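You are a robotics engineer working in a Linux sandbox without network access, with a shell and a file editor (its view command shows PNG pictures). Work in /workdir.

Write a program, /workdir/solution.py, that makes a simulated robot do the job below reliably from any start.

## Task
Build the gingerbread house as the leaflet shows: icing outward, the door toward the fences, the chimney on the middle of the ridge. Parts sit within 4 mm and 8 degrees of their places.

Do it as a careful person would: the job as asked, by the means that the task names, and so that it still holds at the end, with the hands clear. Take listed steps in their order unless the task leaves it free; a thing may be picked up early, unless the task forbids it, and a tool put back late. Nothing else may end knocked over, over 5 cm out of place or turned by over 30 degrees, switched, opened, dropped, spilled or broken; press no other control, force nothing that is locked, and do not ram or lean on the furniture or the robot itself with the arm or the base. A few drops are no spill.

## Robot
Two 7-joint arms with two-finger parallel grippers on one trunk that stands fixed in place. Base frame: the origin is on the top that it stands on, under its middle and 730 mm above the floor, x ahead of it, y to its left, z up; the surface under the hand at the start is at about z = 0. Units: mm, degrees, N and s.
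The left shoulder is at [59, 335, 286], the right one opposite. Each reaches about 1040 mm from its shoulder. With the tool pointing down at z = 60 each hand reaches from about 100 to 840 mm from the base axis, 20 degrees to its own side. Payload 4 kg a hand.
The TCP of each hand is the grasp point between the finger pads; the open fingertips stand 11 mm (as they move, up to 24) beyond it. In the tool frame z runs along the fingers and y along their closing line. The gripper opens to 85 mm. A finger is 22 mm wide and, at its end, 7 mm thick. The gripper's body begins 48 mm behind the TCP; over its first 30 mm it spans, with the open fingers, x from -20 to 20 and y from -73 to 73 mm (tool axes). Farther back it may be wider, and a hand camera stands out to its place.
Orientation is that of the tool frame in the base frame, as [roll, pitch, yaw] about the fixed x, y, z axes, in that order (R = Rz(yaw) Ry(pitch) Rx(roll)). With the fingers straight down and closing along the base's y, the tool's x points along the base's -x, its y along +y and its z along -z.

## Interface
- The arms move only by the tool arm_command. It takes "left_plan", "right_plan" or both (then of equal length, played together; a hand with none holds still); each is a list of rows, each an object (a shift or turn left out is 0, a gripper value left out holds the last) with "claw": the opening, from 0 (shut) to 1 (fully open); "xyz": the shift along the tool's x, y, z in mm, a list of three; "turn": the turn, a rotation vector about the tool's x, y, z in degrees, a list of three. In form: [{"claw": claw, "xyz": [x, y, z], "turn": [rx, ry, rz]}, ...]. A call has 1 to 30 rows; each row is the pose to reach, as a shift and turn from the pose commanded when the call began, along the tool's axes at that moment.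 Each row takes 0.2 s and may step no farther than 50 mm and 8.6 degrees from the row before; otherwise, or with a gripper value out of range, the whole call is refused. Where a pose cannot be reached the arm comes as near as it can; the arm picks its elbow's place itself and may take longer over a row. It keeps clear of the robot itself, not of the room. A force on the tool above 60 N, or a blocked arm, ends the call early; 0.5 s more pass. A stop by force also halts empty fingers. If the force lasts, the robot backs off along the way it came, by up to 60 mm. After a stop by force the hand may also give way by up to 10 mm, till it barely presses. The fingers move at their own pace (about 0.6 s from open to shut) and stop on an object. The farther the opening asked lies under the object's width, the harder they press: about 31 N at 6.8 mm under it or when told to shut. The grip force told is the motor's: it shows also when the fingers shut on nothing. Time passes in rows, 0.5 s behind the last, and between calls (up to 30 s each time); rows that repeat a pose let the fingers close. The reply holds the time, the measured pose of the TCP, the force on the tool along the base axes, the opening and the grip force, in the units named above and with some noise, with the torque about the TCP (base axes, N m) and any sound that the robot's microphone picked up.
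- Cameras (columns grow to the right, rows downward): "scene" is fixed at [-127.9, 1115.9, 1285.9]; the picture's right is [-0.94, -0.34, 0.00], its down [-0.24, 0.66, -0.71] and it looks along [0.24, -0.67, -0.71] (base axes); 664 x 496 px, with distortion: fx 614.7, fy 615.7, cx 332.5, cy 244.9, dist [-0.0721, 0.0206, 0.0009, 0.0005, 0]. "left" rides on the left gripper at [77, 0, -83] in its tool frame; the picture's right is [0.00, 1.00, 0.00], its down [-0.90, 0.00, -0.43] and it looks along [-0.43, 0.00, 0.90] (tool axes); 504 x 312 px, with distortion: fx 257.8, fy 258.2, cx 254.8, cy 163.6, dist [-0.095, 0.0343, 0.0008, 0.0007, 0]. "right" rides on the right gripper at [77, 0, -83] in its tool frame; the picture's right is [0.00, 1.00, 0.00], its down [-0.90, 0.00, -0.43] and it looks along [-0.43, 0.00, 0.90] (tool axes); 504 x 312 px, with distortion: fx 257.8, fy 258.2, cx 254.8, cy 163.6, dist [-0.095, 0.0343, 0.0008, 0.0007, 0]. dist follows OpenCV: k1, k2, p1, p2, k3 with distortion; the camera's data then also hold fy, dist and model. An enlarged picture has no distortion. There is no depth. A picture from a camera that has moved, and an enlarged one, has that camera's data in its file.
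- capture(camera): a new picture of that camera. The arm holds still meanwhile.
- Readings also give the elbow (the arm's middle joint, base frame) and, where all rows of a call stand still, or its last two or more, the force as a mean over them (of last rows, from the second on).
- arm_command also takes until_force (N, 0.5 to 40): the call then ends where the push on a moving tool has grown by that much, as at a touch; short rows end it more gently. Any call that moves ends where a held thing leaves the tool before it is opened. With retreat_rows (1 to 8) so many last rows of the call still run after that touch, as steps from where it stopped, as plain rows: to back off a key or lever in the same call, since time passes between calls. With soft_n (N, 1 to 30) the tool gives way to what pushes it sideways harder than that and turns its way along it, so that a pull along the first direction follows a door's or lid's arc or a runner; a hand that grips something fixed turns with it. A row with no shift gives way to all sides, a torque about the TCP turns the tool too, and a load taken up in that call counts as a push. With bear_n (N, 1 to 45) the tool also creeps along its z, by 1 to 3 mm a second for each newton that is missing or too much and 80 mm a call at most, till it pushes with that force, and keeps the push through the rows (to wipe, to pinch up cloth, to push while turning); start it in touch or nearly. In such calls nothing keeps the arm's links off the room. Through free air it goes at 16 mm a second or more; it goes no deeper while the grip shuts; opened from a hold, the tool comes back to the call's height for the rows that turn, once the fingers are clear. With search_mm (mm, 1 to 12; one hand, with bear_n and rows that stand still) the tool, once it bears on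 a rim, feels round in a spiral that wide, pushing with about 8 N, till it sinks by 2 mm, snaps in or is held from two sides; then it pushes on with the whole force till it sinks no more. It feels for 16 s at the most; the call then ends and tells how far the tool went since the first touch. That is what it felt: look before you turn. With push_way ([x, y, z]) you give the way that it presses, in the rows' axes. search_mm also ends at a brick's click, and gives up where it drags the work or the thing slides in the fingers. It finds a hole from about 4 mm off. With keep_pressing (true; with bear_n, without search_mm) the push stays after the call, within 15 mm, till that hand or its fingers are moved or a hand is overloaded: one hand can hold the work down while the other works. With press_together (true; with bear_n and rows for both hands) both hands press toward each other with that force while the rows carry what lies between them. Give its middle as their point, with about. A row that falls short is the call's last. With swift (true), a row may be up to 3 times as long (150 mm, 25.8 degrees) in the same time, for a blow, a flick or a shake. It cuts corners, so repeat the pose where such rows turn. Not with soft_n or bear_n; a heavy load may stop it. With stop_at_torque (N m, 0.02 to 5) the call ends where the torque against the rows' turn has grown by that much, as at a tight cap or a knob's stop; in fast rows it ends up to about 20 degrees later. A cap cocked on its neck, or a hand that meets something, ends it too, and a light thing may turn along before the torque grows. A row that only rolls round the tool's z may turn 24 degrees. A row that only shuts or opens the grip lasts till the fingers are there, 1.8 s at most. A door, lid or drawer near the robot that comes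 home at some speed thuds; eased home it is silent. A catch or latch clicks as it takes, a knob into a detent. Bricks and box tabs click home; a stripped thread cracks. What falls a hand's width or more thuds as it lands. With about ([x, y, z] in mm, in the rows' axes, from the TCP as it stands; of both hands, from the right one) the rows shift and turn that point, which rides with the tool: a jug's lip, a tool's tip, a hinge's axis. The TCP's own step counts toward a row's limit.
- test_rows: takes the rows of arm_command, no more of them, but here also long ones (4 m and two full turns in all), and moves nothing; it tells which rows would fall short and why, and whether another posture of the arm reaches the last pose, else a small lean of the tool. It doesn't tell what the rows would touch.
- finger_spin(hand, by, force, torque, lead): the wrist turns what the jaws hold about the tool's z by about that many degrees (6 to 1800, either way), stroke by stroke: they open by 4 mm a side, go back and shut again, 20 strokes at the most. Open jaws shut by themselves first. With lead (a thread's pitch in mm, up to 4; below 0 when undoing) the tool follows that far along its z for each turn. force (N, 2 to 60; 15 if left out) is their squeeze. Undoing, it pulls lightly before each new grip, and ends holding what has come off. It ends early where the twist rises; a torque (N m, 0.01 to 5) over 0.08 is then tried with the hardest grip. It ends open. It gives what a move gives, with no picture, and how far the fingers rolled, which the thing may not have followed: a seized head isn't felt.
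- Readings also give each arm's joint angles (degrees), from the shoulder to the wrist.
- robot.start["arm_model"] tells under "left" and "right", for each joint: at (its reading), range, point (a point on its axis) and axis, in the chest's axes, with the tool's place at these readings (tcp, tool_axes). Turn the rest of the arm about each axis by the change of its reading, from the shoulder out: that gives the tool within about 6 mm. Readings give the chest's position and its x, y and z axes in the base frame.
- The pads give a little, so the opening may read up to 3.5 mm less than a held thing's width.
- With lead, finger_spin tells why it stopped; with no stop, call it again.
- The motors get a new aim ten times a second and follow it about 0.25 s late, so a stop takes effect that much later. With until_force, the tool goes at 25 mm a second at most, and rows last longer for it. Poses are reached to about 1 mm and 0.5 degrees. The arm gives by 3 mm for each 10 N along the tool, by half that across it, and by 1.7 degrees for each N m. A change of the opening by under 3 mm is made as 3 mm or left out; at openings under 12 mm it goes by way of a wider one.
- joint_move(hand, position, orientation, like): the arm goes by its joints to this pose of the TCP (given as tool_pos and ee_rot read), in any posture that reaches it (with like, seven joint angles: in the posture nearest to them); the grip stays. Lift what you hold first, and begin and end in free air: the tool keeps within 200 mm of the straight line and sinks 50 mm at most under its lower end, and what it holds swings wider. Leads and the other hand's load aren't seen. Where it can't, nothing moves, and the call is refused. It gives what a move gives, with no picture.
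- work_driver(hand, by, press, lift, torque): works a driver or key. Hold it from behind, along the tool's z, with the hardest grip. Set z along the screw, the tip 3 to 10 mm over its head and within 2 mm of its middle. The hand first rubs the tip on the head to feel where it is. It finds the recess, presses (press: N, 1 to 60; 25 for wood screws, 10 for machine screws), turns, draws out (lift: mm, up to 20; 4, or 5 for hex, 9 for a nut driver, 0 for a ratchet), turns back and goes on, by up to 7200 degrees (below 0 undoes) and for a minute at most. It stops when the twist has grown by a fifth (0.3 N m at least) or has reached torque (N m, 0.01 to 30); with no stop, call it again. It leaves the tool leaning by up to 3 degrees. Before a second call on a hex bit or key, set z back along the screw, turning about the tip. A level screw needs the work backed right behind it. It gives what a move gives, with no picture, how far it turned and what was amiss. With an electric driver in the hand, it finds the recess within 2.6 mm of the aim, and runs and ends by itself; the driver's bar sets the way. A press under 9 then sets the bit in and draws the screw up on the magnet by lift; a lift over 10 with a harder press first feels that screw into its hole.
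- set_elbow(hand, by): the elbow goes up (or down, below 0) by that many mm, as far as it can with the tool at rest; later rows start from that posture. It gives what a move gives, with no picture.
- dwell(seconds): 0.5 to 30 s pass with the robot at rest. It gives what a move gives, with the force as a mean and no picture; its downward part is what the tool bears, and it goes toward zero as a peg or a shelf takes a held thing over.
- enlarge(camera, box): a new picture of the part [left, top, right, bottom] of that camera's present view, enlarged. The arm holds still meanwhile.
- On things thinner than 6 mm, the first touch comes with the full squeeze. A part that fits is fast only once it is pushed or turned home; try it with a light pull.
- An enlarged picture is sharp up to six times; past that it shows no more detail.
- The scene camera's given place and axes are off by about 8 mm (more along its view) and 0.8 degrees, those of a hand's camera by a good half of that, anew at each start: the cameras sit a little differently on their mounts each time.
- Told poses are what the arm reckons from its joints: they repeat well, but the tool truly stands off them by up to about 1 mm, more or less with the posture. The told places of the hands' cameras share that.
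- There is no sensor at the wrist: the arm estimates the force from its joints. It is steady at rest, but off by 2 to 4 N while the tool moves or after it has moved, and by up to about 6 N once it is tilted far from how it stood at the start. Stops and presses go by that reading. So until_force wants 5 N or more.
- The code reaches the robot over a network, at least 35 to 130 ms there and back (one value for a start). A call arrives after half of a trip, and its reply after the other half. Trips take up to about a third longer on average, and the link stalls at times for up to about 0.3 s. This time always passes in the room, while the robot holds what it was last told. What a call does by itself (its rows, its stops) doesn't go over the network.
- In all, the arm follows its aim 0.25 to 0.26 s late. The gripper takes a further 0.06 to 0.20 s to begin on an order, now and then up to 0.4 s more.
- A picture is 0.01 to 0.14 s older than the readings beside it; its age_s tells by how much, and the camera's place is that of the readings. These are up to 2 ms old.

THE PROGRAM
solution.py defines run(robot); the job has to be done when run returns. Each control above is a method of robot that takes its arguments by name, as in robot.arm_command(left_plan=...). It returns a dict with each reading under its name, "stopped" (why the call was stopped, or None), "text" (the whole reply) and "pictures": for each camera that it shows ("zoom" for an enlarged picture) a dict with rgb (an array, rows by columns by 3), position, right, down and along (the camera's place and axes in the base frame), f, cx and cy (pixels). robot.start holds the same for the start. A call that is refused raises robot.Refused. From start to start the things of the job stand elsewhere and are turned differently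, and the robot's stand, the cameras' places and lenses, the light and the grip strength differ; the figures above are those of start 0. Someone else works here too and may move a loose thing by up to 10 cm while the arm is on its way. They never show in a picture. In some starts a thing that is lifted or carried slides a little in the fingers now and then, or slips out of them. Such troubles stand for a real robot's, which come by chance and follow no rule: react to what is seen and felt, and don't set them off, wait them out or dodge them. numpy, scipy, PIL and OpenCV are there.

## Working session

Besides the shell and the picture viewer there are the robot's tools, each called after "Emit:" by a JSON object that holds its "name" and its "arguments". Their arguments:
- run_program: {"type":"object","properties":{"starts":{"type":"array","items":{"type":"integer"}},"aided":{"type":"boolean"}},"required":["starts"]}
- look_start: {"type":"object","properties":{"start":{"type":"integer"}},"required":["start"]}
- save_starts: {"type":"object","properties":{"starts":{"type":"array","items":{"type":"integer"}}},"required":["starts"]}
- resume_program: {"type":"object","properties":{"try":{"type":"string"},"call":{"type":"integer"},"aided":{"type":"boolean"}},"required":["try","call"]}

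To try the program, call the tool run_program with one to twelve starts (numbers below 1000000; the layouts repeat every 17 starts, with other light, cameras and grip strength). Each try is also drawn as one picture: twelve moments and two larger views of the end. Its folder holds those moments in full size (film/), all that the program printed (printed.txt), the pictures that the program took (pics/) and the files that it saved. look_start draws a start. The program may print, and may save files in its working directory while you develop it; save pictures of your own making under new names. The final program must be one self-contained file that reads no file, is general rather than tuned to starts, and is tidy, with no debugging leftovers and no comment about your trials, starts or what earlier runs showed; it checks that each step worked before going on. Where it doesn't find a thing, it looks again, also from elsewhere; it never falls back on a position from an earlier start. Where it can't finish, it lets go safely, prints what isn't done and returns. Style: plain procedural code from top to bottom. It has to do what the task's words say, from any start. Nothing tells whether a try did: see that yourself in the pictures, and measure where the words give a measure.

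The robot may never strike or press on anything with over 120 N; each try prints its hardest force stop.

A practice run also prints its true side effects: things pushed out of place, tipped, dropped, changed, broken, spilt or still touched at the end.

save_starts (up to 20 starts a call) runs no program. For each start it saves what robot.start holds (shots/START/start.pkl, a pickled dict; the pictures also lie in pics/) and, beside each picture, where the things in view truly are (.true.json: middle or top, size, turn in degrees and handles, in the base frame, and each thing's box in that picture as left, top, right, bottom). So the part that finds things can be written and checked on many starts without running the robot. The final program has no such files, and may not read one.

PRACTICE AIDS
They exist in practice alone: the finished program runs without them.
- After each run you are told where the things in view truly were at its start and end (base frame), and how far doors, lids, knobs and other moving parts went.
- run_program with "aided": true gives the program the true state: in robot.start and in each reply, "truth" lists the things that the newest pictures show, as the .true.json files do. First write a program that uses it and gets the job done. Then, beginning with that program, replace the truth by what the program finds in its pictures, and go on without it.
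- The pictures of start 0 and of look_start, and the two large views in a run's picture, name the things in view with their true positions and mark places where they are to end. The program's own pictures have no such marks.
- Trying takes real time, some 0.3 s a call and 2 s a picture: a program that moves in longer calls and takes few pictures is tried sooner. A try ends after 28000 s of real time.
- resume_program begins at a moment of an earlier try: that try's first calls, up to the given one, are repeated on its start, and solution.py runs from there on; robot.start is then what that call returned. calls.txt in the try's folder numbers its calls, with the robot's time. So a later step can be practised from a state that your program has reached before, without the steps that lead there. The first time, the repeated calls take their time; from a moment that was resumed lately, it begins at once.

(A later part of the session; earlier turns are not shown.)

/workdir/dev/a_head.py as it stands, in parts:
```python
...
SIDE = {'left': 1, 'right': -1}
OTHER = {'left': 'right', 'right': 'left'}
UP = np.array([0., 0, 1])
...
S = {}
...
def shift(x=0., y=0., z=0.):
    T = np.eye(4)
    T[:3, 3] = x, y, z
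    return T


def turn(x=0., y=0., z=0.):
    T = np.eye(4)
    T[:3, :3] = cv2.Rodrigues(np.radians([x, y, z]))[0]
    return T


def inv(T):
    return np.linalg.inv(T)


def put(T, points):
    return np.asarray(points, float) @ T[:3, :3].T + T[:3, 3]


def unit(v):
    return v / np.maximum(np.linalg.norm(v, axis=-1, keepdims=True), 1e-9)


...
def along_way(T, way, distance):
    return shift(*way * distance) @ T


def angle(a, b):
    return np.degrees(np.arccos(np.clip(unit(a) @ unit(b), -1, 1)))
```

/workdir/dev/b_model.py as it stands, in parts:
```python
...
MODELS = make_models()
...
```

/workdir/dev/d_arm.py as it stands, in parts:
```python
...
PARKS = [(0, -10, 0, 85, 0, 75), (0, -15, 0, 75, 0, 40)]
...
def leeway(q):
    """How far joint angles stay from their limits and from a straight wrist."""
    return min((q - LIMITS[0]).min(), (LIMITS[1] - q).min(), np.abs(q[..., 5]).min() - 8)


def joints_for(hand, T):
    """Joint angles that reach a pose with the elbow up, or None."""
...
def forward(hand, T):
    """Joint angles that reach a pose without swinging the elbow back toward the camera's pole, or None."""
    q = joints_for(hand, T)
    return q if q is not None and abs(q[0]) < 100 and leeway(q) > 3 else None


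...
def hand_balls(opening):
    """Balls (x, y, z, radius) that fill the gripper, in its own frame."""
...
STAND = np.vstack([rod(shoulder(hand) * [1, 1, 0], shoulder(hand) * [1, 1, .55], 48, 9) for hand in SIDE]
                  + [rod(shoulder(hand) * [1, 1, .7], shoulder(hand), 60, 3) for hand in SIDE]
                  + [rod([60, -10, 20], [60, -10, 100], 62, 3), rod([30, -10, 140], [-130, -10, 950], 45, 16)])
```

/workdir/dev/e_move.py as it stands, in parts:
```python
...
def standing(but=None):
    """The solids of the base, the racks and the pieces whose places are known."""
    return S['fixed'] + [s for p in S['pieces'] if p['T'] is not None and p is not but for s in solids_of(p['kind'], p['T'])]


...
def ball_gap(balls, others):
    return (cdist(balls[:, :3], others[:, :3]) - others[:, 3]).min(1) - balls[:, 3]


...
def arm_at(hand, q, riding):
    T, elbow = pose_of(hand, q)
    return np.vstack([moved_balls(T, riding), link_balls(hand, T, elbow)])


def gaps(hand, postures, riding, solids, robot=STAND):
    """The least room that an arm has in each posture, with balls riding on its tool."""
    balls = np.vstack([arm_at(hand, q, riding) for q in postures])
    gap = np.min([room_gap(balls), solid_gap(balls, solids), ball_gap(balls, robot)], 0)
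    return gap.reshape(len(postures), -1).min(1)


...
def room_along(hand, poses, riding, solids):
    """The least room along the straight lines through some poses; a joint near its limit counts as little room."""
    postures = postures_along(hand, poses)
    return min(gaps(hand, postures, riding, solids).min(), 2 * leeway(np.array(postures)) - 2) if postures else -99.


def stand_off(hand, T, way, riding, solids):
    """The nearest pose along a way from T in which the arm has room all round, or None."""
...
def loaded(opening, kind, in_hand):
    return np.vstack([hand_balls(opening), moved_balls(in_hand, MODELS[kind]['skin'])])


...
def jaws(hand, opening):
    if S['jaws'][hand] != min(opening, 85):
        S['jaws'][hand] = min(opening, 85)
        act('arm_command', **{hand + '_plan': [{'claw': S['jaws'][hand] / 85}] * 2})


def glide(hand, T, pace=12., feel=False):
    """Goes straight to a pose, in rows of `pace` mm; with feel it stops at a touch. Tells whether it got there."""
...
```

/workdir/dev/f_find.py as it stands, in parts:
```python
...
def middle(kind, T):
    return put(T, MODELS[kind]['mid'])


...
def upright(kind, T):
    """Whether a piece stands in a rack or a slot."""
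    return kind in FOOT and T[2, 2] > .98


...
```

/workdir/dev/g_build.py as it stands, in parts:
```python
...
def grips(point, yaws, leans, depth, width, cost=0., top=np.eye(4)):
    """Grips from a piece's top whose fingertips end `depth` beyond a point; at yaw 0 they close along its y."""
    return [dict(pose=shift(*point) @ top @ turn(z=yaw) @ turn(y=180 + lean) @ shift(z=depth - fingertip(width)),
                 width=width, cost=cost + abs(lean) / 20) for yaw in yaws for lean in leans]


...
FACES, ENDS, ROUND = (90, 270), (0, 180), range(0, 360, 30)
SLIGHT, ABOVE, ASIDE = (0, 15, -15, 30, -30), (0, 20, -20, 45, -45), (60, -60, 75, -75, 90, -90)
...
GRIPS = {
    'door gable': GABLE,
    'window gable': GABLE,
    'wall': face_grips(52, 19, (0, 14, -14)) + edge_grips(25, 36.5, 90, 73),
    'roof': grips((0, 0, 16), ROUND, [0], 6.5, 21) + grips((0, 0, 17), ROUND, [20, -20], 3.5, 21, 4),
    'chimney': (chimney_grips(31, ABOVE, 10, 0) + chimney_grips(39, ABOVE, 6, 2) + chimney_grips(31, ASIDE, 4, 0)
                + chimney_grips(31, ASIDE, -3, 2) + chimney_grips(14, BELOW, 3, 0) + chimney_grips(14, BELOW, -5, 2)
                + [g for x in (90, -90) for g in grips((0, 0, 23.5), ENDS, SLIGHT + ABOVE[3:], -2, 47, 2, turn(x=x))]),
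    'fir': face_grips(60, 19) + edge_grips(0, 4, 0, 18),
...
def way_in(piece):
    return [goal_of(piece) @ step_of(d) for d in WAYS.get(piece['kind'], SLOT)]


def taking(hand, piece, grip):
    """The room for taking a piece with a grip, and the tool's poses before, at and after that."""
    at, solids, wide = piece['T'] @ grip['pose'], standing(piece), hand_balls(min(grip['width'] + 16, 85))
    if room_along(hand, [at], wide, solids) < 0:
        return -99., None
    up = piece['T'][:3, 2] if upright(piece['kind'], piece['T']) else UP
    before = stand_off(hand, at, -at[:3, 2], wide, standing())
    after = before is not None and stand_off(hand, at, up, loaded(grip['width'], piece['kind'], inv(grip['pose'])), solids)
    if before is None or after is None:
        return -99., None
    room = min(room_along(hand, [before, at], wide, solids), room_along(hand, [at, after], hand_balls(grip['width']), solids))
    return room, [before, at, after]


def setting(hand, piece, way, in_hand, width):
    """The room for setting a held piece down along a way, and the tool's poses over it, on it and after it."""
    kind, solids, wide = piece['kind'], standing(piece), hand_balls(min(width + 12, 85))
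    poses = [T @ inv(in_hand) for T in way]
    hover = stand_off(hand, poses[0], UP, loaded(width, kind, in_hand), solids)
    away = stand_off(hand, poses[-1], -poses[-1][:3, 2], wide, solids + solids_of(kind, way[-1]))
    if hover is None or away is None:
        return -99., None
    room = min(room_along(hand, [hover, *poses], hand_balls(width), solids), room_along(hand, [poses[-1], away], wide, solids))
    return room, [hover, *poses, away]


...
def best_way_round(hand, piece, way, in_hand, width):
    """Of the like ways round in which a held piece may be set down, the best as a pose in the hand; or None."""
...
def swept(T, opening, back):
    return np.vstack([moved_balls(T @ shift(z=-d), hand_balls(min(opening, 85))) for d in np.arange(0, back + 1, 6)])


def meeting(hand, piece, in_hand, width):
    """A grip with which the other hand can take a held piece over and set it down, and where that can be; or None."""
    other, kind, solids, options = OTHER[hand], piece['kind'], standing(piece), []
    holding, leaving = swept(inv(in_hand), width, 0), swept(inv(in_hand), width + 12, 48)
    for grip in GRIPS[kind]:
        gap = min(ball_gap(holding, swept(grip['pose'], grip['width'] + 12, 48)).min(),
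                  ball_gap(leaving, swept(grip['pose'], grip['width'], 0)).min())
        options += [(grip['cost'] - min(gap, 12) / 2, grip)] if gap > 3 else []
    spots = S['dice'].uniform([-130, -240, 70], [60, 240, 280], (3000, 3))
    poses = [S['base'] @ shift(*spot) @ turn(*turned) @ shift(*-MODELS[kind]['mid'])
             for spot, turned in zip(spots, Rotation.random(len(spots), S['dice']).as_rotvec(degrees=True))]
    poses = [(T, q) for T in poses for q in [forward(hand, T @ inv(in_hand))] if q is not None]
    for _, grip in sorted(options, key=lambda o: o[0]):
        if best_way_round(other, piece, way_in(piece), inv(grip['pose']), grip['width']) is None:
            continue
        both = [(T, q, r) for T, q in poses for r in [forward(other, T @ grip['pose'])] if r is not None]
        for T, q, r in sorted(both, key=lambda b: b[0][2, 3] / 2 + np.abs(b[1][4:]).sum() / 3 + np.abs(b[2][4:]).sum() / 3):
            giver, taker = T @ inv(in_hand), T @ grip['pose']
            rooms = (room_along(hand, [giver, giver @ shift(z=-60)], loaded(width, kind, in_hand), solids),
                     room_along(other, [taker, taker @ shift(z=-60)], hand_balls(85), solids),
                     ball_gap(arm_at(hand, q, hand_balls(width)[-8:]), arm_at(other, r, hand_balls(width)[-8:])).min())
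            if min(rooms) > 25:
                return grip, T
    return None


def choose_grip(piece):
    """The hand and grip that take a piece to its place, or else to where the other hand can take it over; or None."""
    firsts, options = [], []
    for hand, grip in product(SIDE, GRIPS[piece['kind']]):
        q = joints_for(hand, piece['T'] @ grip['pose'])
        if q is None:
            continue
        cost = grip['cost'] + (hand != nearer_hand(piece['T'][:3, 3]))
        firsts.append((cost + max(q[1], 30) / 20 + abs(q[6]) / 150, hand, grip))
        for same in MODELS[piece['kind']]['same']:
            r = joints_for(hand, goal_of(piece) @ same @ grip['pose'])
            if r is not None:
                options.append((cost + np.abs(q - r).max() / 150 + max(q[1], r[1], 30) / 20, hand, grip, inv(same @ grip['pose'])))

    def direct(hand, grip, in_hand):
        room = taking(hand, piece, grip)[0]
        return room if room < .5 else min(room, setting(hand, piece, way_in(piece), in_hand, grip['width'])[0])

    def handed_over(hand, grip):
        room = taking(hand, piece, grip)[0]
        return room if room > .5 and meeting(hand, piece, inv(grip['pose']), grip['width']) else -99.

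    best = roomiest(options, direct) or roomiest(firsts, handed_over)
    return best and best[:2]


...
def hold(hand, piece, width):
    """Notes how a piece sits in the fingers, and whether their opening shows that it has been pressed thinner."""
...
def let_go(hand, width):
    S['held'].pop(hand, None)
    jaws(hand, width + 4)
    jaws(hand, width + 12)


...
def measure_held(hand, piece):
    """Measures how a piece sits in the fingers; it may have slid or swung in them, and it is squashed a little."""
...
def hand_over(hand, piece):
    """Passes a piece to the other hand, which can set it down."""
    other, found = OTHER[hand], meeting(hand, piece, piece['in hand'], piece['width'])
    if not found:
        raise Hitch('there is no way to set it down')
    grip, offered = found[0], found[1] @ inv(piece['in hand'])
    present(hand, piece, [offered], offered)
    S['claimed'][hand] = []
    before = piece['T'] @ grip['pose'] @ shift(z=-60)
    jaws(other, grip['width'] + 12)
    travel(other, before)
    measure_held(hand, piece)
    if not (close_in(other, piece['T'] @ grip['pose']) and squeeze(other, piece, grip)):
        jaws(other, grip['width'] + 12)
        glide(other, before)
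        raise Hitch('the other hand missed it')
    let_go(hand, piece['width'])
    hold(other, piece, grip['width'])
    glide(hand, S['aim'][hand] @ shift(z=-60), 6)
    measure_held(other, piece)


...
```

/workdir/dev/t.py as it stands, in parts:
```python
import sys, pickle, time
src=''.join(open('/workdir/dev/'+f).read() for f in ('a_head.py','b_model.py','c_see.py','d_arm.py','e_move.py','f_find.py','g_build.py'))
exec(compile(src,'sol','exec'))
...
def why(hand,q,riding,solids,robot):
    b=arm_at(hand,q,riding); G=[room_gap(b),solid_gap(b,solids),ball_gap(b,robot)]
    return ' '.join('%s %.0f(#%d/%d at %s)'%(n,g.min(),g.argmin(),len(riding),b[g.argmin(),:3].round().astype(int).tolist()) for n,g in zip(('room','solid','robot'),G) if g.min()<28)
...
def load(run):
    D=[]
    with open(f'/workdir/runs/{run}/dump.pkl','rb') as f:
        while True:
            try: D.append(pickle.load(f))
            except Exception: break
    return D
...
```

View /tmp/m.png

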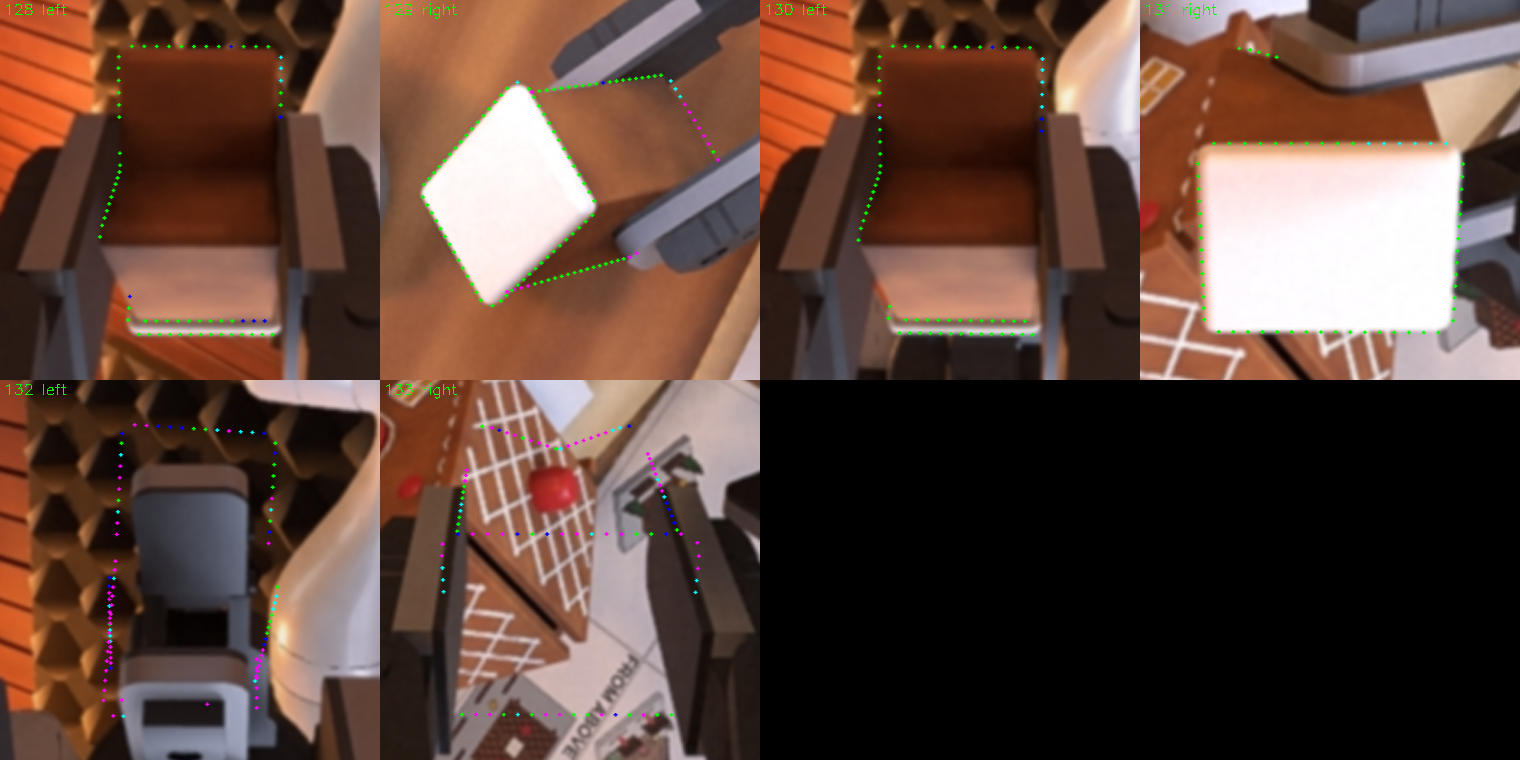

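```bash
cd /workdir/dev && cat > l5.py <<'E'
exec(open('/workdir/dev/t.py').read())
run=sys.argv[1]; D=load(run)
d=[d for d in D if d['tag']=='fit' and d['name']=='chimney'][0]
S.update(d['state']); p=[p for p in S['pieces'] if p['kind']=='chimney'][0]; p['T']=d['T']
print(middle('chimney',p['T']), p['T'][:3,:3])
S['reading']={h+'_joint angles':[*PARKS[0],0] for h in SIDE}
rows=[]
for hand,g in product(SIDE,GRIPS['chimney']):
    at=p['T']@g['pose']; q=joints_for(hand,at)
    if q is None: continue
    wide=hand_balls(min(g['width']+16,85))
    r0=room_along(hand,[at],wide,standing(p)); r,poses=taking(hand,p,g)
    rows.append((r,r0,hand,g,q,wide,at))
for r,r0,hand,g,q,wide,at in sorted(rows,key=lambda x:-x[1])[:22]:
    print('%.1f %.1f'%(r,r0),hand,'w',g['width'],'lean %.0f tilt %.0f'%(angle(g['pose'][:3,2],-UP),angle(at[:3,2],-UP)),q.round().astype(int),'lee %.0f'%leeway(q),why(hand,q,wide,standing(p),STAND))
E
python3 l5.py 028_start73
```

```text
[131.43 284.44  15.28] [[ 0.72  0.03 -0.7 ]
 [-0.7   0.03 -0.72]
 [-0.    1.    0.04]]
-99.0 4.7 right w 47 lean 90 tilt 15 [  76   54    0   76  -20   47 -107] lee 39 room 5(#62/108 at [163, 303, 20]) robot 9(#107/108 at [128, 296, 152])
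-0.4 2.0 right w 47 lean 90 tilt 30 [ 69  53   0  85 -46  41 -78] lee 33 room 2(#62/108 at [164, 302, 18])
-99.0 2.0 right w 47 lean 90 tilt 30 [ 69  53   0  85 -46  41 102] lee 33 room 2(#0/108 at [164, 302, 18]) robot 5(#105/108 at [132, 293, 167])
-99.0 -1.0 left w 47 lean 90 tilt 45 [ 39  49   0 131   2  46   4] lee 12 room -1(#62/108 at [164, 302, 15])
-99.0 -1.0 right w 47 lean 90 tilt 45 [ 62  57   0  91 -71  47 131] lee 37 room -1(#0/108 at [164, 302, 15])
-99.0 -1.0 right w 47 lean 90 tilt 45 [ 62  57   0  91 -71  47 -49] lee 39 room -1(#62/108 at [164, 302, 15])
-99.0 -7.3 right w 26.0 lean 100 tilt 12 [ 79  67   0  42  -7  81 148] lee 20 room 8(#50/108 at [162, 281, 23]) robot -7(#37/108 at [108, 335, 96])
-99.0 -7.3 right w 26.0 lean 100 tilt 12 [ 79  67   0  42  -7  81 -32] lee 30 room 8(#12/108 at [162, 281, 23]) robot -7(#77/108 at [108, 335, 96])
-99.0 -8.7 right w 26.0 lean 100 tilt 12 [ 79  68   0  42  -7  80 148] lee 20 room -0(#50/108 at [161, 280, 16]) robot -9(#39/108 at [106, 338, 99])
-99.0 -8.7 right w 26.0 lean 100 tilt 12 [ 79  68   0  42  -7  80 -32] lee 30 room -0(#12/108 at [161, 280, 16]) robot -9(#79/108 at [106, 338, 99])
-99.0 -19.3 right w 28.5 lean 60 tilt 28 [95 48  0 96 51 27 86] lee 19 room 11(#56/108 at [142, 258, 23]) robot -19(#25/108 at [73, 296, 79])
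-99.0 -19.3 right w 28.5 lean 60 tilt 28 [ 95  48   0  96  51  27 -94] lee 19 room 11(#6/108 at [142, 258, 23]) robot -19(#85/108 at [73, 296, 79])
-99.0 -20.7 right w 26.0 lean 90 tilt 2 [ 82  60   0  60  -2  63 -36] lee 40 room 1(#12/108 at [161, 279, 17]) robot -21(#81/108 at [94, 329, 111])
-99.0 -20.7 right w 26.0 lean 90 tilt 2 [ 82  60   0  60  -2  63 144] lee 24 room 1(#50/108 at [161, 279, 17]) robot -21(#41/108 at [94, 329, 111])
-99.0 -20.9 right w 28.5 lean 60 tilt 28 [95 49  0 95 52 26 86] lee 18 room 5(#50/108 at [149, 265, 21]) robot -21(#26/108 at [73, 298, 78])
-99.0 -20.9 right w 28.5 lean 60 tilt 28 [ 95  49   0  95  52  26 -94] lee 18 room 5(#12/108 at [149, 265, 21]) robot -21(#86/108 at [73, 298, 78])
-99.0 -21.2 right w 26.0 lean 90 tilt 2 [ 82  59   0  59  -2  64 144] lee 24 room 9(#50/108 at [161, 280, 25]) robot -21(#41/108 at [94, 330, 119])
-99.0 -21.2 right w 26.0 lean 90 tilt 2 [ 82  59   0  59  -2  64 -36] lee 41 room 9(#12/108 at [161, 280, 25]) robot -21(#81/108 at [94, 330, 119])
-99.0 -23.1 right w 47 lean 90 tilt 2 [  83   58    0   62   -2   62 -126] lee 42 room 7(#62/108 at [162, 305, 23]) robot -23(#107/108 at [103, 320, 145])
-99.0 -23.2 left w 26.0 lean 130 tilt 42 [-27  48   0 141 -22  34   5] lee 2 room -23(#103/108 at [268, 424, 218]) robot 11(#50/108 at [118, 306, 22])
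-99.0 -25.2 right w 47 lean 90 tilt 15 [ 76  54   0  76 -20  47  73] lee 39 room 5(#0/108 at [163, 303, 20]) robot -25(#105/108 at [104, 320, 160])
-99.0 -27.0 left w 26.0 lean 130 tilt 42 [-28  46   0 140 -21  36   4] lee 3 room -27(#103/108 at [272, 428, 224]) robot 14(#50/108 at [121, 310, 28])
```

View /workdir/runs/028_start90/film.png

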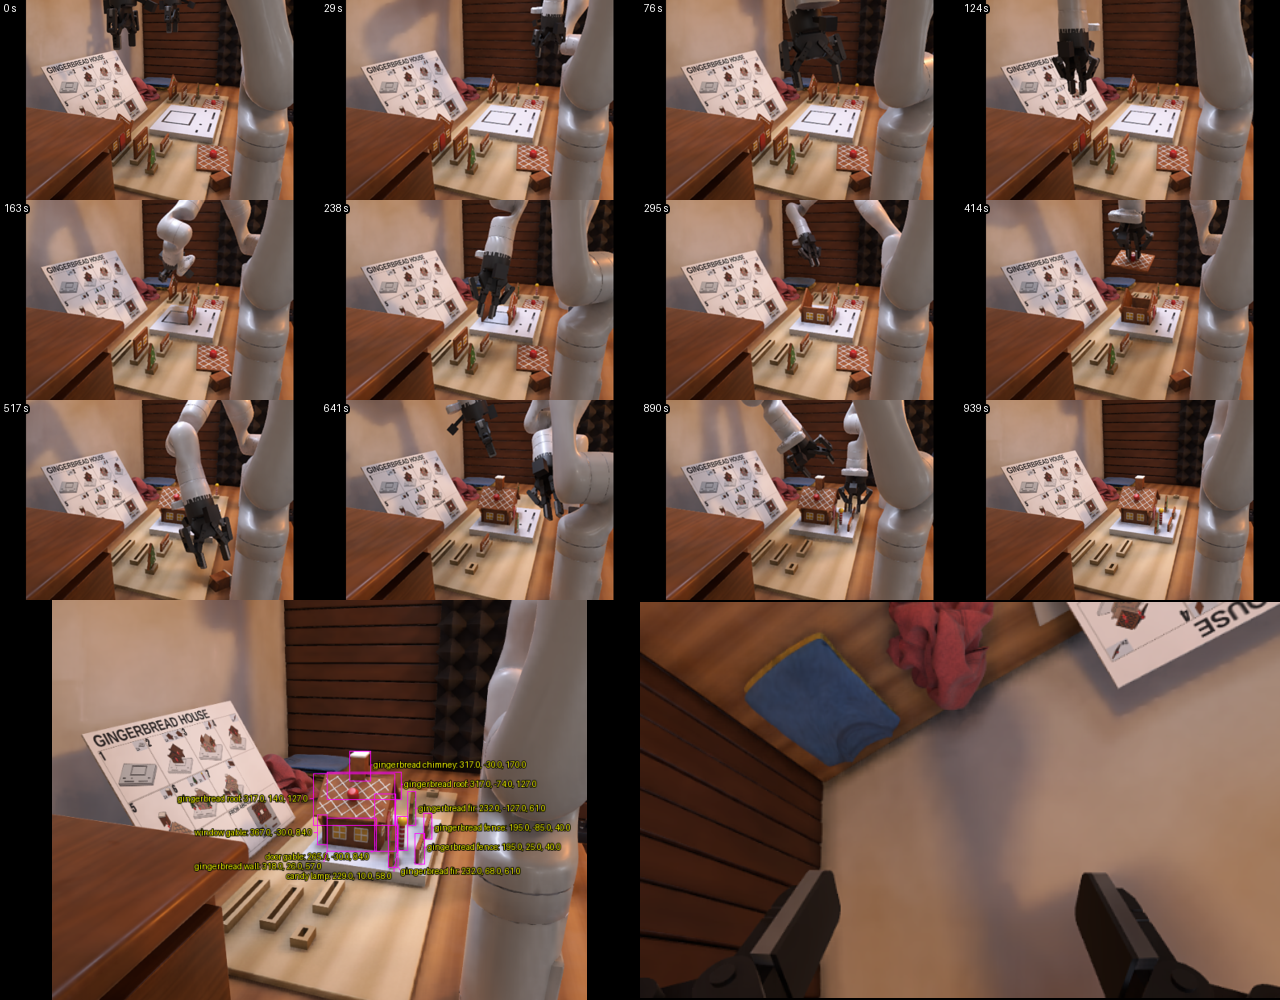

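```bash
cd /workdir/dev && cat >> l5.py <<'E'
print()
for depth in (-2,-6):
  for lean in (10,15,22,30,38,45):
    for hand in SIDE:
      for x,yaw,s in product((90,-90),ENDS,(1,-1)):
        g=grips((0,0,23.5),[yaw],[lean*s],depth,47,2,turn(x=x))[0]; at=p['T']@g['pose']; q=joints_for(hand,at)
        if q is None: continue
        wide=hand_balls(63); r0=room_along(hand,[at],wide,standing(p))
        if r0<0: continue
        out=[]
        for way,rid,sol in ((-at[:3,2],wide,standing()),(UP,loaded(47,'chimney',inv(g['pose'])),standing(p)),(-at[:3,2],loaded(47,'chimney',inv(g['pose'])),standing(p))):
            gs=[]
            for dd in range(24,190,36):
                qq=joints_for(hand,along_way(at,way,dd)); gs.append(-99 if qq is None else int(gaps(hand,[qq],rid,sol)[0]))
            out.append(gs)
        print(depth,lean,hand,'q6 %.0f'%q[6],'%.1f'%r0,out)
E
python3 l5.py 028_start73 | tail -n +27
```

```text
-2 15 right q6 -107 4.7 [[6, 12, 21, 31, 39], [0, -2, -3, -3, 3], [6, 12, 21, 31, 39]]
-2 22 right q6 -95 3.5 [[13, 35, 39, 39, 39], [10, 13, 12, 12, 8], [8, 35, 39, 39, 39]]
-2 30 right q6 102 2.0 [[11, 29, 39, 39, 39], [0, 0, 1, 0, 8], [7, 29, 39, 39, 39]]
-2 30 right q6 -78 2.0 [[13, 39, 39, 39, 39], [10, 20, 20, 17, 8], [7, 38, 39, 39, 39]]
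-2 38 left q6 4 0.4 [[12, 39, 39, 39, 39], [10, 20, 20, 17, 8], [5, 33, 39, 39, 39]]
-2 38 right q6 119 0.4 [[12, 39, 39, 39, 39], [10, 20, 20, 17, 8], [5, 33, 39, 39, 39]]
-2 38 right q6 -61 0.4 [[12, 39, 39, 39, 39], [10, 20, 20, 17, 8], [5, 33, 39, 39, 39]]
-6 15 right q6 -107 8.6 [[6, 14, 22, 32, 39], [0, 0, -1, -2, 6], [6, 14, 22, 32, 39]]
-6 22 right q6 -95 7.2 [[16, 37, 39, 39, 39], [10, 15, 14, 14, 8], [8, 37, 39, 39, 39]]
-6 30 right q6 102 5.5 [[12, 32, 39, 39, 39], [0, 1, 2, 2, 8], [7, 32, 39, 39, 39]]
-6 30 right q6 -78 5.5 [[15, 39, 39, 39, 39], [10, 20, 20, 17, 8], [7, 38, 39, 39, 39]]
-6 38 left q6 4 3.6 [[15, 39, 39, 39, 39], [10, 20, 20, 17, 8], [5, 33, 39, 39, 39]]
-6 38 right q6 119 3.6 [[15, 39, 39, 39, 39], [10, 20, 20, 17, 8], [5, 33, 39, 39, 39]]
-6 38 right q6 -61 3.6 [[15, 39, 39, 39, 39], [10, 20, 20, 17, 8], [5, 33, 39, 39, 39]]
-6 45 left q6 4 1.9 [[15, 31, 39, 39, 39], [10, 20, 20, 17, 8], [3, 28, 39, 39, 39]]
-6 45 right q6 131 1.9 [[15, 39, 39, 39, 39], [10, 20, 20, 17, 8], [3, 28, 39, 39, 39]]
-6 45 right q6 -49 1.9 [[15, 31, 39, 39, 39], [10, 20, 20, 17, 8], [3, 28, 39, 39, 39]]
```

```bash
cd /workdir/dev && python3 - <<'E'
s=open('g_build.py').read()
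old=s[s.index("def taking("):s.index("def setting(")]
new='''def taking(hand, piece, grip):
    """The room for taking a piece with a grip, and the tool's poses before, at and after that."""
    at, solids, wide = piece['T'] @ grip['pose'], standing(piece), hand_balls(min(grip['width'] + 16, 85))
    before = stand_off(hand, at, -at[:3, 2], wide, standing()) if room_along(hand, [at], wide, solids) > 0 else None
    if before is None:
        return -99., None
    ways = [piece['T'][:3, 2]] if upright(piece['kind'], piece['T']) else [UP] + [-at[:3, 2]] * (at[2, 2] < -.7).item()
    room, best = room_along(hand, [before, at], wide, solids), (-99., None)
    for way in ways:
        after = stand_off(hand, at, way, loaded(grip['width'], piece['kind'], inv(grip['pose'])), solids)
        lifting = -99. if after is None else min(room, room_along(hand, [at, after], hand_balls(grip['width']), solids))
        if lifting > best[0] + 1:
            best = lifting, [before, at, after]
    return best


'''
s=s.replace(old,new)
old='''                + [g for x in (90, -90) for g in grips((0, 0, 23.5), ENDS, SLIGHT + ABOVE[3:], -2, 47, 2, turn(x=x))]),'''
new='''                + [g for x, (depth, cost) in product((90, -90), ((-2, 2), (-5, 4)))
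                   for g in grips((0, 0, 23.5), ENDS, np.arange(-45, 46, 7.5), depth, 47, cost, turn(x=x))]),'''
assert old in s; s=s.replace(old,new)
old='''    let_go(hand, piece['width'])
    hold(other, piece, grip['width'])
    glide(hand, S['aim'][hand] @ shift(z=-60), 6)
    measure_held(other, piece)
'''
new='''    width = piece['width']
    hold(other, piece, grip['width'])
    try:
        let_go(hand, width)
    finally:
        jaws(hand, width + 12)
        glide(hand, S['aim'][hand] @ shift(z=-60), 6)
    measure_held(other, piece)
'''
assert old in s; s=s.replace(old,new)
open('g_build.py','w').write(s)
E
cat > l6.py <<'E'
exec(open('/workdir/dev/t.py').read())
for run in sys.argv[1:]:
    D=load(run)
    d=[d for d in D if d['tag']=='fit' and d['name']=='chimney'][0]
    S.update(d['state']); p=[p for p in S['pieces'] if p['kind']=='chimney'][0]; p['T']=d['T']
    S['reading']={h+'_joint angles':[*PARKS[0],0] for h in SIDE}
    t=time.time(); r=choose_grip(p); t=time.time()-t
    if not r: print(run,'none'); continue
    hand,g=r; at=p['T']@g['pose']; room,poses=taking(hand,p,g)
    print(run,hand,'w',g['width'],'lean %.0f tilt %.0f cost %.1f room %.1f'%(angle(g['pose'][:3,2],-UP),angle(at[:3,2],-UP),g['cost'],room),'lift',poses[2][:3,3]-at[:3,3],'%.1fs'%t)
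    for i in range(5):
        t=time.time(); m=meeting(hand,p,inv(g['pose']),g['width'])
        print('   ',m and ('w %.1f lean %.0f cost %.1f'%(m[0]['width'],angle(m[0]['pose'][:3,2],-UP),m[0]['cost']),put(inv(S['base']),middle('chimney',m[1])).round()),'%.1fs'%(time.time()-t))
E
python3 l6.py 028_start73 028_start107 028_start169 028_start170 028_start180
```

```text
028_start73 right w 47 lean 90 tilt 15 cost 4.8 room 4.9 lift [ 18.03 -12.7   81.05] 67.7s
    ('w 28.5 lean 20 cost 1.0', array([ -53., -137.,  264.])) 7.8s
    ('w 28.5 lean 20 cost 1.0', array([-128., -110.,  158.])) 7.9s
    ('w 28.5 lean 20 cost 1.0', array([ 14., 168., 193.])) 9.4s
    ('w 28.5 lean 20 cost 1.0', array([-86., -26., 187.])) 8.7s
    ('w 28.5 lean 45 cost 2.2', array([ 12., 169., 225.])) 2.2s
028_start107 right w 47 lean 90 tilt 15 cost 4.8 room 5.8 lift [ 15.45 -11.05  69.45] 85.4s
    ('w 28.5 lean 20 cost 1.0', array([ 27., -17., 271.])) 9.0s
    ('w 28.5 lean 45 cost 2.2', array([  44., -207.,  264.])) 2.4s
    ('w 28.5 lean 20 cost 1.0', array([  47., -196.,  120.])) 7.6s
    ('w 28.5 lean 45 cost 2.2', array([ -26., -141.,  176.])) 2.0s
    ('w 28.5 lean 20 cost 1.0', array([ 34.,  67., 260.])) 8.0s
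028_start169 left w 26.0 lean 120 tilt 32 cost 6.0 room 7.8 lift [ 0.  0. 36.] 38.3s
    ('w 34.5 lean 0 cost 0.5', array([ 44.,   7., 177.])) 1.7s
    ('w 34.5 lean 0 cost 0.5', array([-42.,  10., 210.])) 2.3s
    ('w 34.5 lean 0 cost 0.5', array([ 32.,  27., 257.])) 3.3s
    ('w 34.5 lean 0 cost 0.5', array([-10., 225., 152.])) 1.6s
    ('w 34.5 lean 0 cost 0.5', array([ 57., -32., 196.])) 2.2s
028_start170 right w 26.0 lean 90 tilt 2 cost 6.5 room 8.2 lift [  4.84  -1.08 167.93] 28.2s
    ('w 34.5 lean 0 cost 2.5', array([ 44., 181., 169.])) 2.3s
    ('w 34.5 lean 0 cost 2.5', array([ -37., -153.,  142.])) 2.4s
    ('w 34.5 lean 0 cost 2.5', array([ -30., -116.,  152.])) 1.5s
    ('w 34.5 lean 0 cost 2.5', array([ -4., -52., 170.])) 2.4s
    ('w 34.5 lean 0 cost 2.5', array([ 59., -63., 167.])) 1.9s
028_start180 left w 26.0 lean 120 tilt 32 cost 6.0 room 6.6 lift [ 0.  0. 36.] 6.3s
    ('w 34.5 lean 0 cost 0.5', array([  57., -211.,  279.])) 2.8s
    ('w 34.5 lean 0 cost 0.5', array([ -62., -138.,  111.])) 1.6s
    ('w 34.5 lean 0 cost 0.5', array([  13., -130.,  279.])) 3.2s
    ('w 34.5 lean 0 cost 0.5', array([-22., 222., 250.])) 2.8s
    ('w 34.5 lean 0 cost 0.5', array([ 33., -44., 246.])) 2.5s
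```

```bash
cd /workdir/dev && python3 - <<'E'
s=open('g_build.py').read()
old=s[s.index("def meeting("):s.index("def choose_grip(")]
new='''def offers(hand, kind, giving, taking_over):
    """Poses of a piece, the low ones first, in which two grips on it lean down alike, each from its own side."""
    a, b = giving[:3, 2], taking_over[:3, 2]
    level = Rotation.align_vectors([-UP, [0, -SIDE[hand], 0]], unit(np.array([a + b - .05 * giving[:3, 0], a - b])))[0]
    level = turn(*level.as_rotvec(degrees=True)) @ shift(*-MODELS[kind]['mid'])
    for height in np.linspace(40, 260, 600):
        spot = put(S['base'], [*S['dice'].uniform([-90, -240], [60, 240]), height])
        yield shift(*spot) @ turn(*S['dice'].normal(0, [15, 25, 30])) @ level


def meeting(hand, piece, in_hand, width):
    """A grip with which the other hand can take a held piece over and set it down, and where that can be; or None."""
    other, kind, solids, options = OTHER[hand], piece['kind'], standing(piece), []
    holding, leaving = swept(inv(in_hand), width, 0), swept(inv(in_hand), width + 12, 48)
    for grip in GRIPS[kind]:
        gap = min(ball_gap(holding, swept(grip['pose'], grip['width'] + 12, 48)).min(),
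                  ball_gap(leaving, swept(grip['pose'], grip['width'], 0)).min())
        options += [(grip['cost'] - min(gap, 12) / 2, grip)] if gap > 3 else []
    load, bare = loaded(width, kind, in_hand), hand_balls(85)
    for _, grip in sorted(options, key=lambda o: o[0]):
        if best_way_round(other, piece, way_in(piece), inv(grip['pose']), grip['width']) is None:
            continue
        for T in offers(hand, kind, inv(in_hand), grip['pose']):
            giver, taker = T @ inv(in_hand), T @ grip['pose']
            q, r = forward(hand, giver), forward(other, taker)
            if (q is not None and r is not None and gaps(hand, [q], load, solids)[0] > 25
                    and ball_gap(arm_at(hand, q, bare[-8:]), arm_at(other, r, bare[-8:])).min() > 25
                    and room_along(other, [taker, taker @ shift(z=-60)], bare, solids) > 25
                    and room_along(hand, [giver, giver @ shift(z=-60)], load, solids) > 25):
                return grip, T
    return None


'''
s=s.replace(old,new)
open('g_build.py','w').write(s)
E
python3 l6.py 028_start73 028_start107 028_start169 028_start170 028_start180
```

```text
028_start73 right w 47 lean 90 tilt 15 cost 4.8 room 4.9 lift [ 18.03 -12.7   81.05] 19.1s
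    ('w 28.5 lean 45 cost 2.2', array([ -51., -121.,  210.])) 1.2s
    ('w 28.5 lean 20 cost 1.0', array([ -51., -179.,  122.])) 4.4s
    ('w 28.5 lean 45 cost 2.2', array([ 49., 100., 242.])) 1.6s
    ('w 28.5 lean 45 cost 2.2', array([  35., -108.,  177.])) 2.0s
    ('w 28.5 lean 45 cost 2.2', array([   3., -119.,  187.])) 1.3s
028_start107 right w 47 lean 90 tilt 15 cost 4.8 room 5.8 lift [ 15.45 -11.05  69.45] 19.9s
    ('w 28.5 lean 45 cost 2.2', array([ -51., -121.,  210.])) 1.3s
    ('w 28.5 lean 20 cost 1.0', array([ -51., -179.,  122.])) 4.3s
    ('w 28.5 lean 45 cost 2.2', array([ 49., 100., 242.])) 1.7s
    ('w 28.5 lean 45 cost 2.2', array([  35., -108.,  177.])) 2.0s
    ('w 28.5 lean 45 cost 2.2', array([   3., -119.,  187.])) 1.3s
028_start169 left w 26.0 lean 120 tilt 32 cost 6.0 room 7.8 lift [ 0.  0. 36.] 8.9s
    ('w 34.5 lean 0 cost 0.5', array([  46., -155.,  162.])) 1.2s
    ('w 34.5 lean 0 cost 0.5', array([-57., -27., 177.])) 1.3s
    ('w 34.5 lean 0 cost 0.5', array([-17., 173., 190.])) 1.5s
    ('w 34.5 lean 0 cost 0.5', array([-46., 148., 162.])) 1.3s
    ('w 34.5 lean 0 cost 0.5', array([ 19., -36., 171.])) 1.3s
028_start170 right w 26.0 lean 90 tilt 2 cost 6.5 room 8.2 lift [  4.84  -1.08 167.93] 12.4s
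    ('w 34.5 lean 0 cost 2.5', array([  59., -235.,   92.])) 1.2s
    ('w 34.5 lean 0 cost 2.5', array([ -62., -214.,   90.])) 1.1s
    ('w 34.5 lean 0 cost 2.5', array([ -24., -209.,   69.])) 1.0s
    ('w 34.5 lean 0 cost 2.5', array([ -57., -222.,  101.])) 1.2s
    ('w 34.5 lean 0 cost 2.5', array([ -79., -217.,   58.])) 1.0s
028_start180 left w 26.0 lean 120 tilt 32 cost 6.0 room 6.6 lift [ 0.  0. 36.] 3.7s
    ('w 34.5 lean 0 cost 0.5', array([  24., -114.,  163.])) 1.1s
    ('w 34.5 lean 0 cost 0.5', array([ -11., -232.,  143.])) 1.0s
    ('w 34.5 lean 0 cost 0.5', array([ -1., 193., 207.])) 1.4s
    ('w 34.5 lean 0 cost 0.5', array([ -33., -117.,  166.])) 1.3s
    ('w 34.5 lean 0 cost 0.5', array([ -62., -214.,  123.])) 0.9s
```

```bash
cd /workdir/dev && grep -n "def offers\|def meeting\|def taking\|finally" g_build.py && sed -i 's/np.linspace(40, 260, 600)/np.linspace(40, 260, 1500)/' g_build.py && python3 l6.py 028_start73 028_start169 | cut -c1-120; cd ..; echo; grep -h "squeeze" runs/028_start*/log.txt | wc -l; grep "squeeze" runs/028_start*/log.txt | awk '{n=0; for(i=8;i<=NF;i++){split($i,a,"/"); if(a[2]>=12)n=1}; if(n||NF>10)print}' | cut -c6-170; grep "sinkF\|sink .* False" runs/028_start*/log.txt | cut -c6-150
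```

```text
65:def taking(hand, piece, grip):
120:def offers(hand, kind, giving, taking_over):
130:def meeting(hand, piece, in_hand, width):
305:    finally:
028_start73 right w 47 lean 90 tilt 15 cost 4.8 room 4.9 lift [ 18.03 -12.7   81.05] 20.5s
    ('w 28.5 lean 45 cost 2.2', array([ -14., -110.,  172.])) 1.7s
    ('w 28.5 lean 45 cost 2.2', array([ 56., -33., 211.])) 2.3s
    ('w 28.5 lean 45 cost 2.2', array([   3., -119.,  185.])) 1.9s
    ('w 28.5 lean 45 cost 2.2', array([ 39., -80., 165.])) 1.7s
    ('w 28.5 lean 45 cost 2.2', array([  19., -143.,  146.])) 1.4s
028_start169 left w 26.0 lean 120 tilt 32 cost 6.0 room 7.8 lift [ 0.  0. 36.] 12.1s
    ('w 34.5 lean 0 cost 0.5', array([-10., -69., 164.])) 1.5s
    ('w 34.5 lean 0 cost 0.5', array([ 16., -66., 151.])) 1.2s
    ('w 34.5 lean 0 cost 0.5', array([  11., -147.,  142.])) 1.3s
    ('w 34.5 lean 0 cost 0.5', array([  47., -111.,  172.])) 1.4s
    ('w 34.5 lean 0 cost 0.5', array([-30., 178., 160.])) 1.3s

139
028_start97/log.txt: 810   squeeze True 7 aside 0.3>-0.2 6.2:5.2/27.9 6.0:6.0/0.1 6.0:6.0/0.0 5.8:6.0/0.0 5.6:6.0/0.0 5.3:5.2/4.6
028_start107/log.txt: 349   sink right wall False [ 0.6  0.1 13.9  0.1 -0.1  0.3] 2.4
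028_start107/log.txt: 354   sink right wall False [ 0.9 -0.1 13.6  0.1  0.6 -0.1] 2.7
```

```bash
cd /workdir && grep -h "==\|squeeze\|grip " runs/028_start97/log.txt | cut -c1-140 | grep -v inspect | paste - - - | sed 's/call [0-9]* real [0-9]*//' | tr -s ' \t' ' ' | cut -c1-200; echo; awk '/== left fence/,/== inspect/' runs/028_start97/log.txt | cut -c1-200 | head -40; echo; grep -h "squeeze True 7 " runs/028_start*/log.txt | awk '{print $7}' | awk -F'[:/]' '{printf "%s/%s ", $2,$3}'
```

```text
 84 == door gable 113 grip left w 7 lean 0 yaw 90 131 squeeze True 7 aside -0.2>-0.2 6.2:6.8/4.8
 158 == window gable 168 grip right w 7 lean 0 yaw -90 188 squeeze True 7 aside 0.2>0.2 6.2:6.8/2.6
 221 == left wall 232 grip left w 7 lean 0 yaw -90 244 squeeze True 7 aside -0.2>-0.2 6.2:6.8/3.7
 275 == right wall 290 grip right w 7 lean 0 yaw -90 311 squeeze True 7 aside 0.4>0.1 6.2:6.8/1.3 6.0:6.8/3.9
 378 == left roof 389 grip right w 21 lean 0 yaw -47 413 squeeze True 21 aside -0.1>0.1 18.0:20.0/7.0
 434 == right roof 451 grip right w 21 lean 20 yaw 32 465 squeeze True 21 aside 0.0>-0.1 18.0:20.0/9.8
 485 == chimney 495 grip left w 28.5 lean 0 yaw -132 508 squeeze True 28.5 aside 0.1>0.2 26.2:27.6/3.9
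 531 == left fir 546 grip left w 7 lean 0 yaw -90 561 squeeze True 7 aside 0.1>0.1 6.2:6.8/0.1 6.0:6.8/2.8
 587 == right fir 604 grip right w 7 lean 0 yaw -90 621 squeeze True 7 aside 0.2>0.1 6.2:7.2/0.0 6.0:6.8/2.1
 646 == lamp 657 grip right w 17 lean 20 yaw 60 673 squeeze True 17 aside 0.5>0.3 14.0:16.8/6.9
 702 == left fence 714 grip left w 7 lean 8 yaw -90 742 squeeze True 7 aside -0.3>0.1 6.2:7.2/1.6 6.0:6.8/3.4
 770 == right fence 781 grip right w 7 lean 8 yaw 90 810 squeeze True 7 aside 0.3>-0.2 6.2:5.2/27.9 6.0:6.0/0.1 6.0:6.0/0.0 5.8:6.0/0.0 5.6:6.0/0.0 5.3:5.2/4.6

 702 == left fence call 434 real 1174
 714   confirm True v[176, 177] n1 sure 0.86 moved [ 1.3  1.4  2.3  0.9 -0.1 -0.5] true [357, 180, 32] yaw -90 tilt 0 err [-0.3  0.1 -0.1]
 714   grip left w 7 lean 8 yaw -90
 734   still True v178 [ 0.  0. -0.  0. -0. -0.] true [357, 180, 32] yaw -90 tilt 0 err [-0.3  0.1 -0.1]
 738   still True v179 [-0.  -0.1  0.  -0.1  0.   0.1] true [357, 180, 32] yaw -90 tilt 0 err [-0.3  0.  -0.1]
 742   squeeze True 7 aside -0.3>0.1 6.2:7.2/1.6 6.0:6.8/3.4
 755     held v[180, 181] n1 sure 0.88 moved [-0.2  0.3  0.2 -0.2 -0.1  0.2] | goal [-0.3 -0.3 53.8 -0.2  0.   0.2] true [245, 25, 94] yaw -90 tilt 0 err [-0.3  0.  -0.2]
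 758     held v[182, 183] n1 sure 0.86 moved [ 0.   0.1 -0.5 -0.5 -0.1  0.1] | goal [-0.7  0.7 17.  -0.7  0.   0.3] true [245, 26, 57] yaw -90 tilt 0 err [-0.8  0.2  0. ]
 760     held v[184, 185] n1 sure 0.87 moved [-0.  -0.1  0.1 -0.  -0.1 -0.1] | goal [-0.4 -0.6 18.2 -0.1  0.1 -0.2] true [245, 24, 59] yaw -91 tilt 1 err [-0.4  0.7 -0.8]
 761     held v[186, 187] n1 sure 0.88 moved [-0.1  0.   0.   0.1  0.1  0.1] | goal [-0.3 -0.6 18.2  0.   0.  -0.2] true [245, 24, 58] yaw -91 tilt 1 err [-0.4  0.7  0.2]
 761   lined True [-0.3 -0.6  0.2  0.   0.  -0.2]
 762     held v[188, 189] n1 sure 0.84 moved [-0.2 -0.3  0.3 -0.5 -0.  -0.1] | goal [-0.1 -0.5  9.4 -0.4  0.  -0.2] true [245, 25, 49] yaw -90 tilt 1 err [-0.1 -0.   0.4]
 764     held v[190, 191] n1 sure 0.89 moved [ 0.1  0.3 -0.5  0.3  0.3  0.1] | goal [-0.7 -0.2 -0.4 -0.1  0.4 -0.2] true [245, 25, 40] yaw -91 tilt 0 err [-0.6  0.2 -0.4]
 764   sink left fence True [-0.7 -0.2 -0.4 -0.1  0.4 -0.2] 3.0
 770   sits left fence True [0.7 1.8] v[192, 193] n1 sure 0.87 moved [-0.6  0.1  0.   0.1  1.4 -0.3] true [245, 25, 40] yaw -90 tilt 0 err [-0.7  0.2 -0.4]
 770 == right fence call 478 real 1313
 781   confirm True v[194, 195] n1 sure 0.86 moved [ 0.6 -0.9  2.4 -1.1  1.2  0.6] true [357, -240, 32] yaw -90 tilt 0 err [-0.7  0.4  0.1]
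 781   grip right w 7 lean 8 yaw 90
 793   still True v196 [-0.2  0.   0.1  0.   0.6 -0. ] true [357, -240, 32] yaw -90 tilt 0 err [-0.7  0.4  0.2]
 796   still True v197 [-0.  -0.   0.   0.   0.1 -0.1] true [357, -240, 32] yaw -90 tilt 0 err [-0.7  0.4  0.2]
 810   squeeze True 7 aside 0.3>-0.2 6.2:5.2/27.9 6.0:6.0/0.1 6.0:6.0/0.0 5.8:6.0/0.0 5.6:6.0/0.0 5.3:5.2/4.6
 823     held v[198, 199] n1 sure 0.78 moved [-0.2 -0.2 -0.2  0.2  0.2 -0.2] | goal [-0.2  0.  41.6  0.4  0.4 -0.2] true [245, -85, 82] yaw -90 tilt 0 err [-0.3  0.2 -0.5]
 826     held v[200, 201] n1 sure 0.74 moved [-0.2  0.  -0.2 -0.3 -0.1  0.4] | goal [-0.3 -0.1 17.4 -0.3 -0.   0.2] true [245, -85, 58] yaw -90 tilt 1 err [-0.5  0.3 -0.6]
 826   lined True [-0.3 -0.1 -0.6 -0.3 -0.   0.2]
 828     held v[202, 203] n1 sure 0.78 moved [-0.2 -0.1 -0.7  0.7  0.1 -0. ] | goal [-0.1 -0.5  9.   0.5  0.   0.1] true [245, -85, 50] yaw -90 tilt 1 err [-0.2 -0.4 -1. ]
 830     held v[204, 205] n1 sure 0.84 moved [-0.2 -0.3  0.2 -1.   0.5 -0. ] | goal [-0.4 -0.4  0.2 -0.5  0.5  0.1] true [245, -85, 41] yaw -90 tilt 1 err [-0.4  0.1 -0.9]
 830   sink right fence True [-0.4 -0.4  0.2 -0.5  0.5  0.1] 4.6
 834   sits right fence True [0.5 2.3] v[206, 207] n1 sure 0.84 moved [-0.6  0.6 -0.4  0.   1.7  0.1] true [245, -84, 40] yaw -90 tilt 0 err [-0.5 -0.4 -0.3]
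 834 == inspect call 522

6.9/0.9 6.9/0.6 6.9/0.3 7.3/0.2 6.9/3.8 6.9/4.1 6.9/0.6 6.9/4.1 7.1/0.1 7.1/0.1 6.8/4.2 6.8/1.6 6.8/3.5 6.8/3.1 6.8/2.8 6.8/2.9 6.7/1.1 6.7/1.5 6.7/3.3 6.7/3.8 7.2/0.1 6.8/0.2 6.8/3.7 6.8/4.8 6.8/4.5 6.8/4.2 6.8/1.4 7.2/0.7 6.8/2.0 6.8/2.8 6.8/0.8 6.8/1.5 6.8/1.7 6.8/2.4 7.2/2.3 6.8/1.7 6.9/2.6 7.1/0.0 6.9/0.8 6.9/3.4 6.9/4.2 6.9/0.1 6.9/4.0 6.9/0.2 7.2/0.1 6.8/3.1 6.8/2.8 6.8/4.1 6.8/4.0 6.8/4.3 6.8/3.1 6.8/3.0 6.8/2.2 7.3/0.4 6.8/2.0 6.8/3.6 6.8/4.4 6.8/1.5 6.8/1.4 6.8/1.5 7.3/0.2 6.6/1.8 6.6/2.4 7.3/0.4 6.6/0.2 6.6/1.4 6.6/2.8 6.6/2.4 6.8/3.3 6.8/0.3 7.2/0.1 6.8/2.9 6.8/4.0 6.8/0.8 7.2/0.6 6.8/3.8 6.8/1.2 6.8/3.9 7.2/0.1 6.8/1.0 6.8/4.8 6.8/2.6 6.8/3.7 6.8/1.3 6.8/0.1 7.2/0.0 7.2/1.6 5.2/27.9 
```

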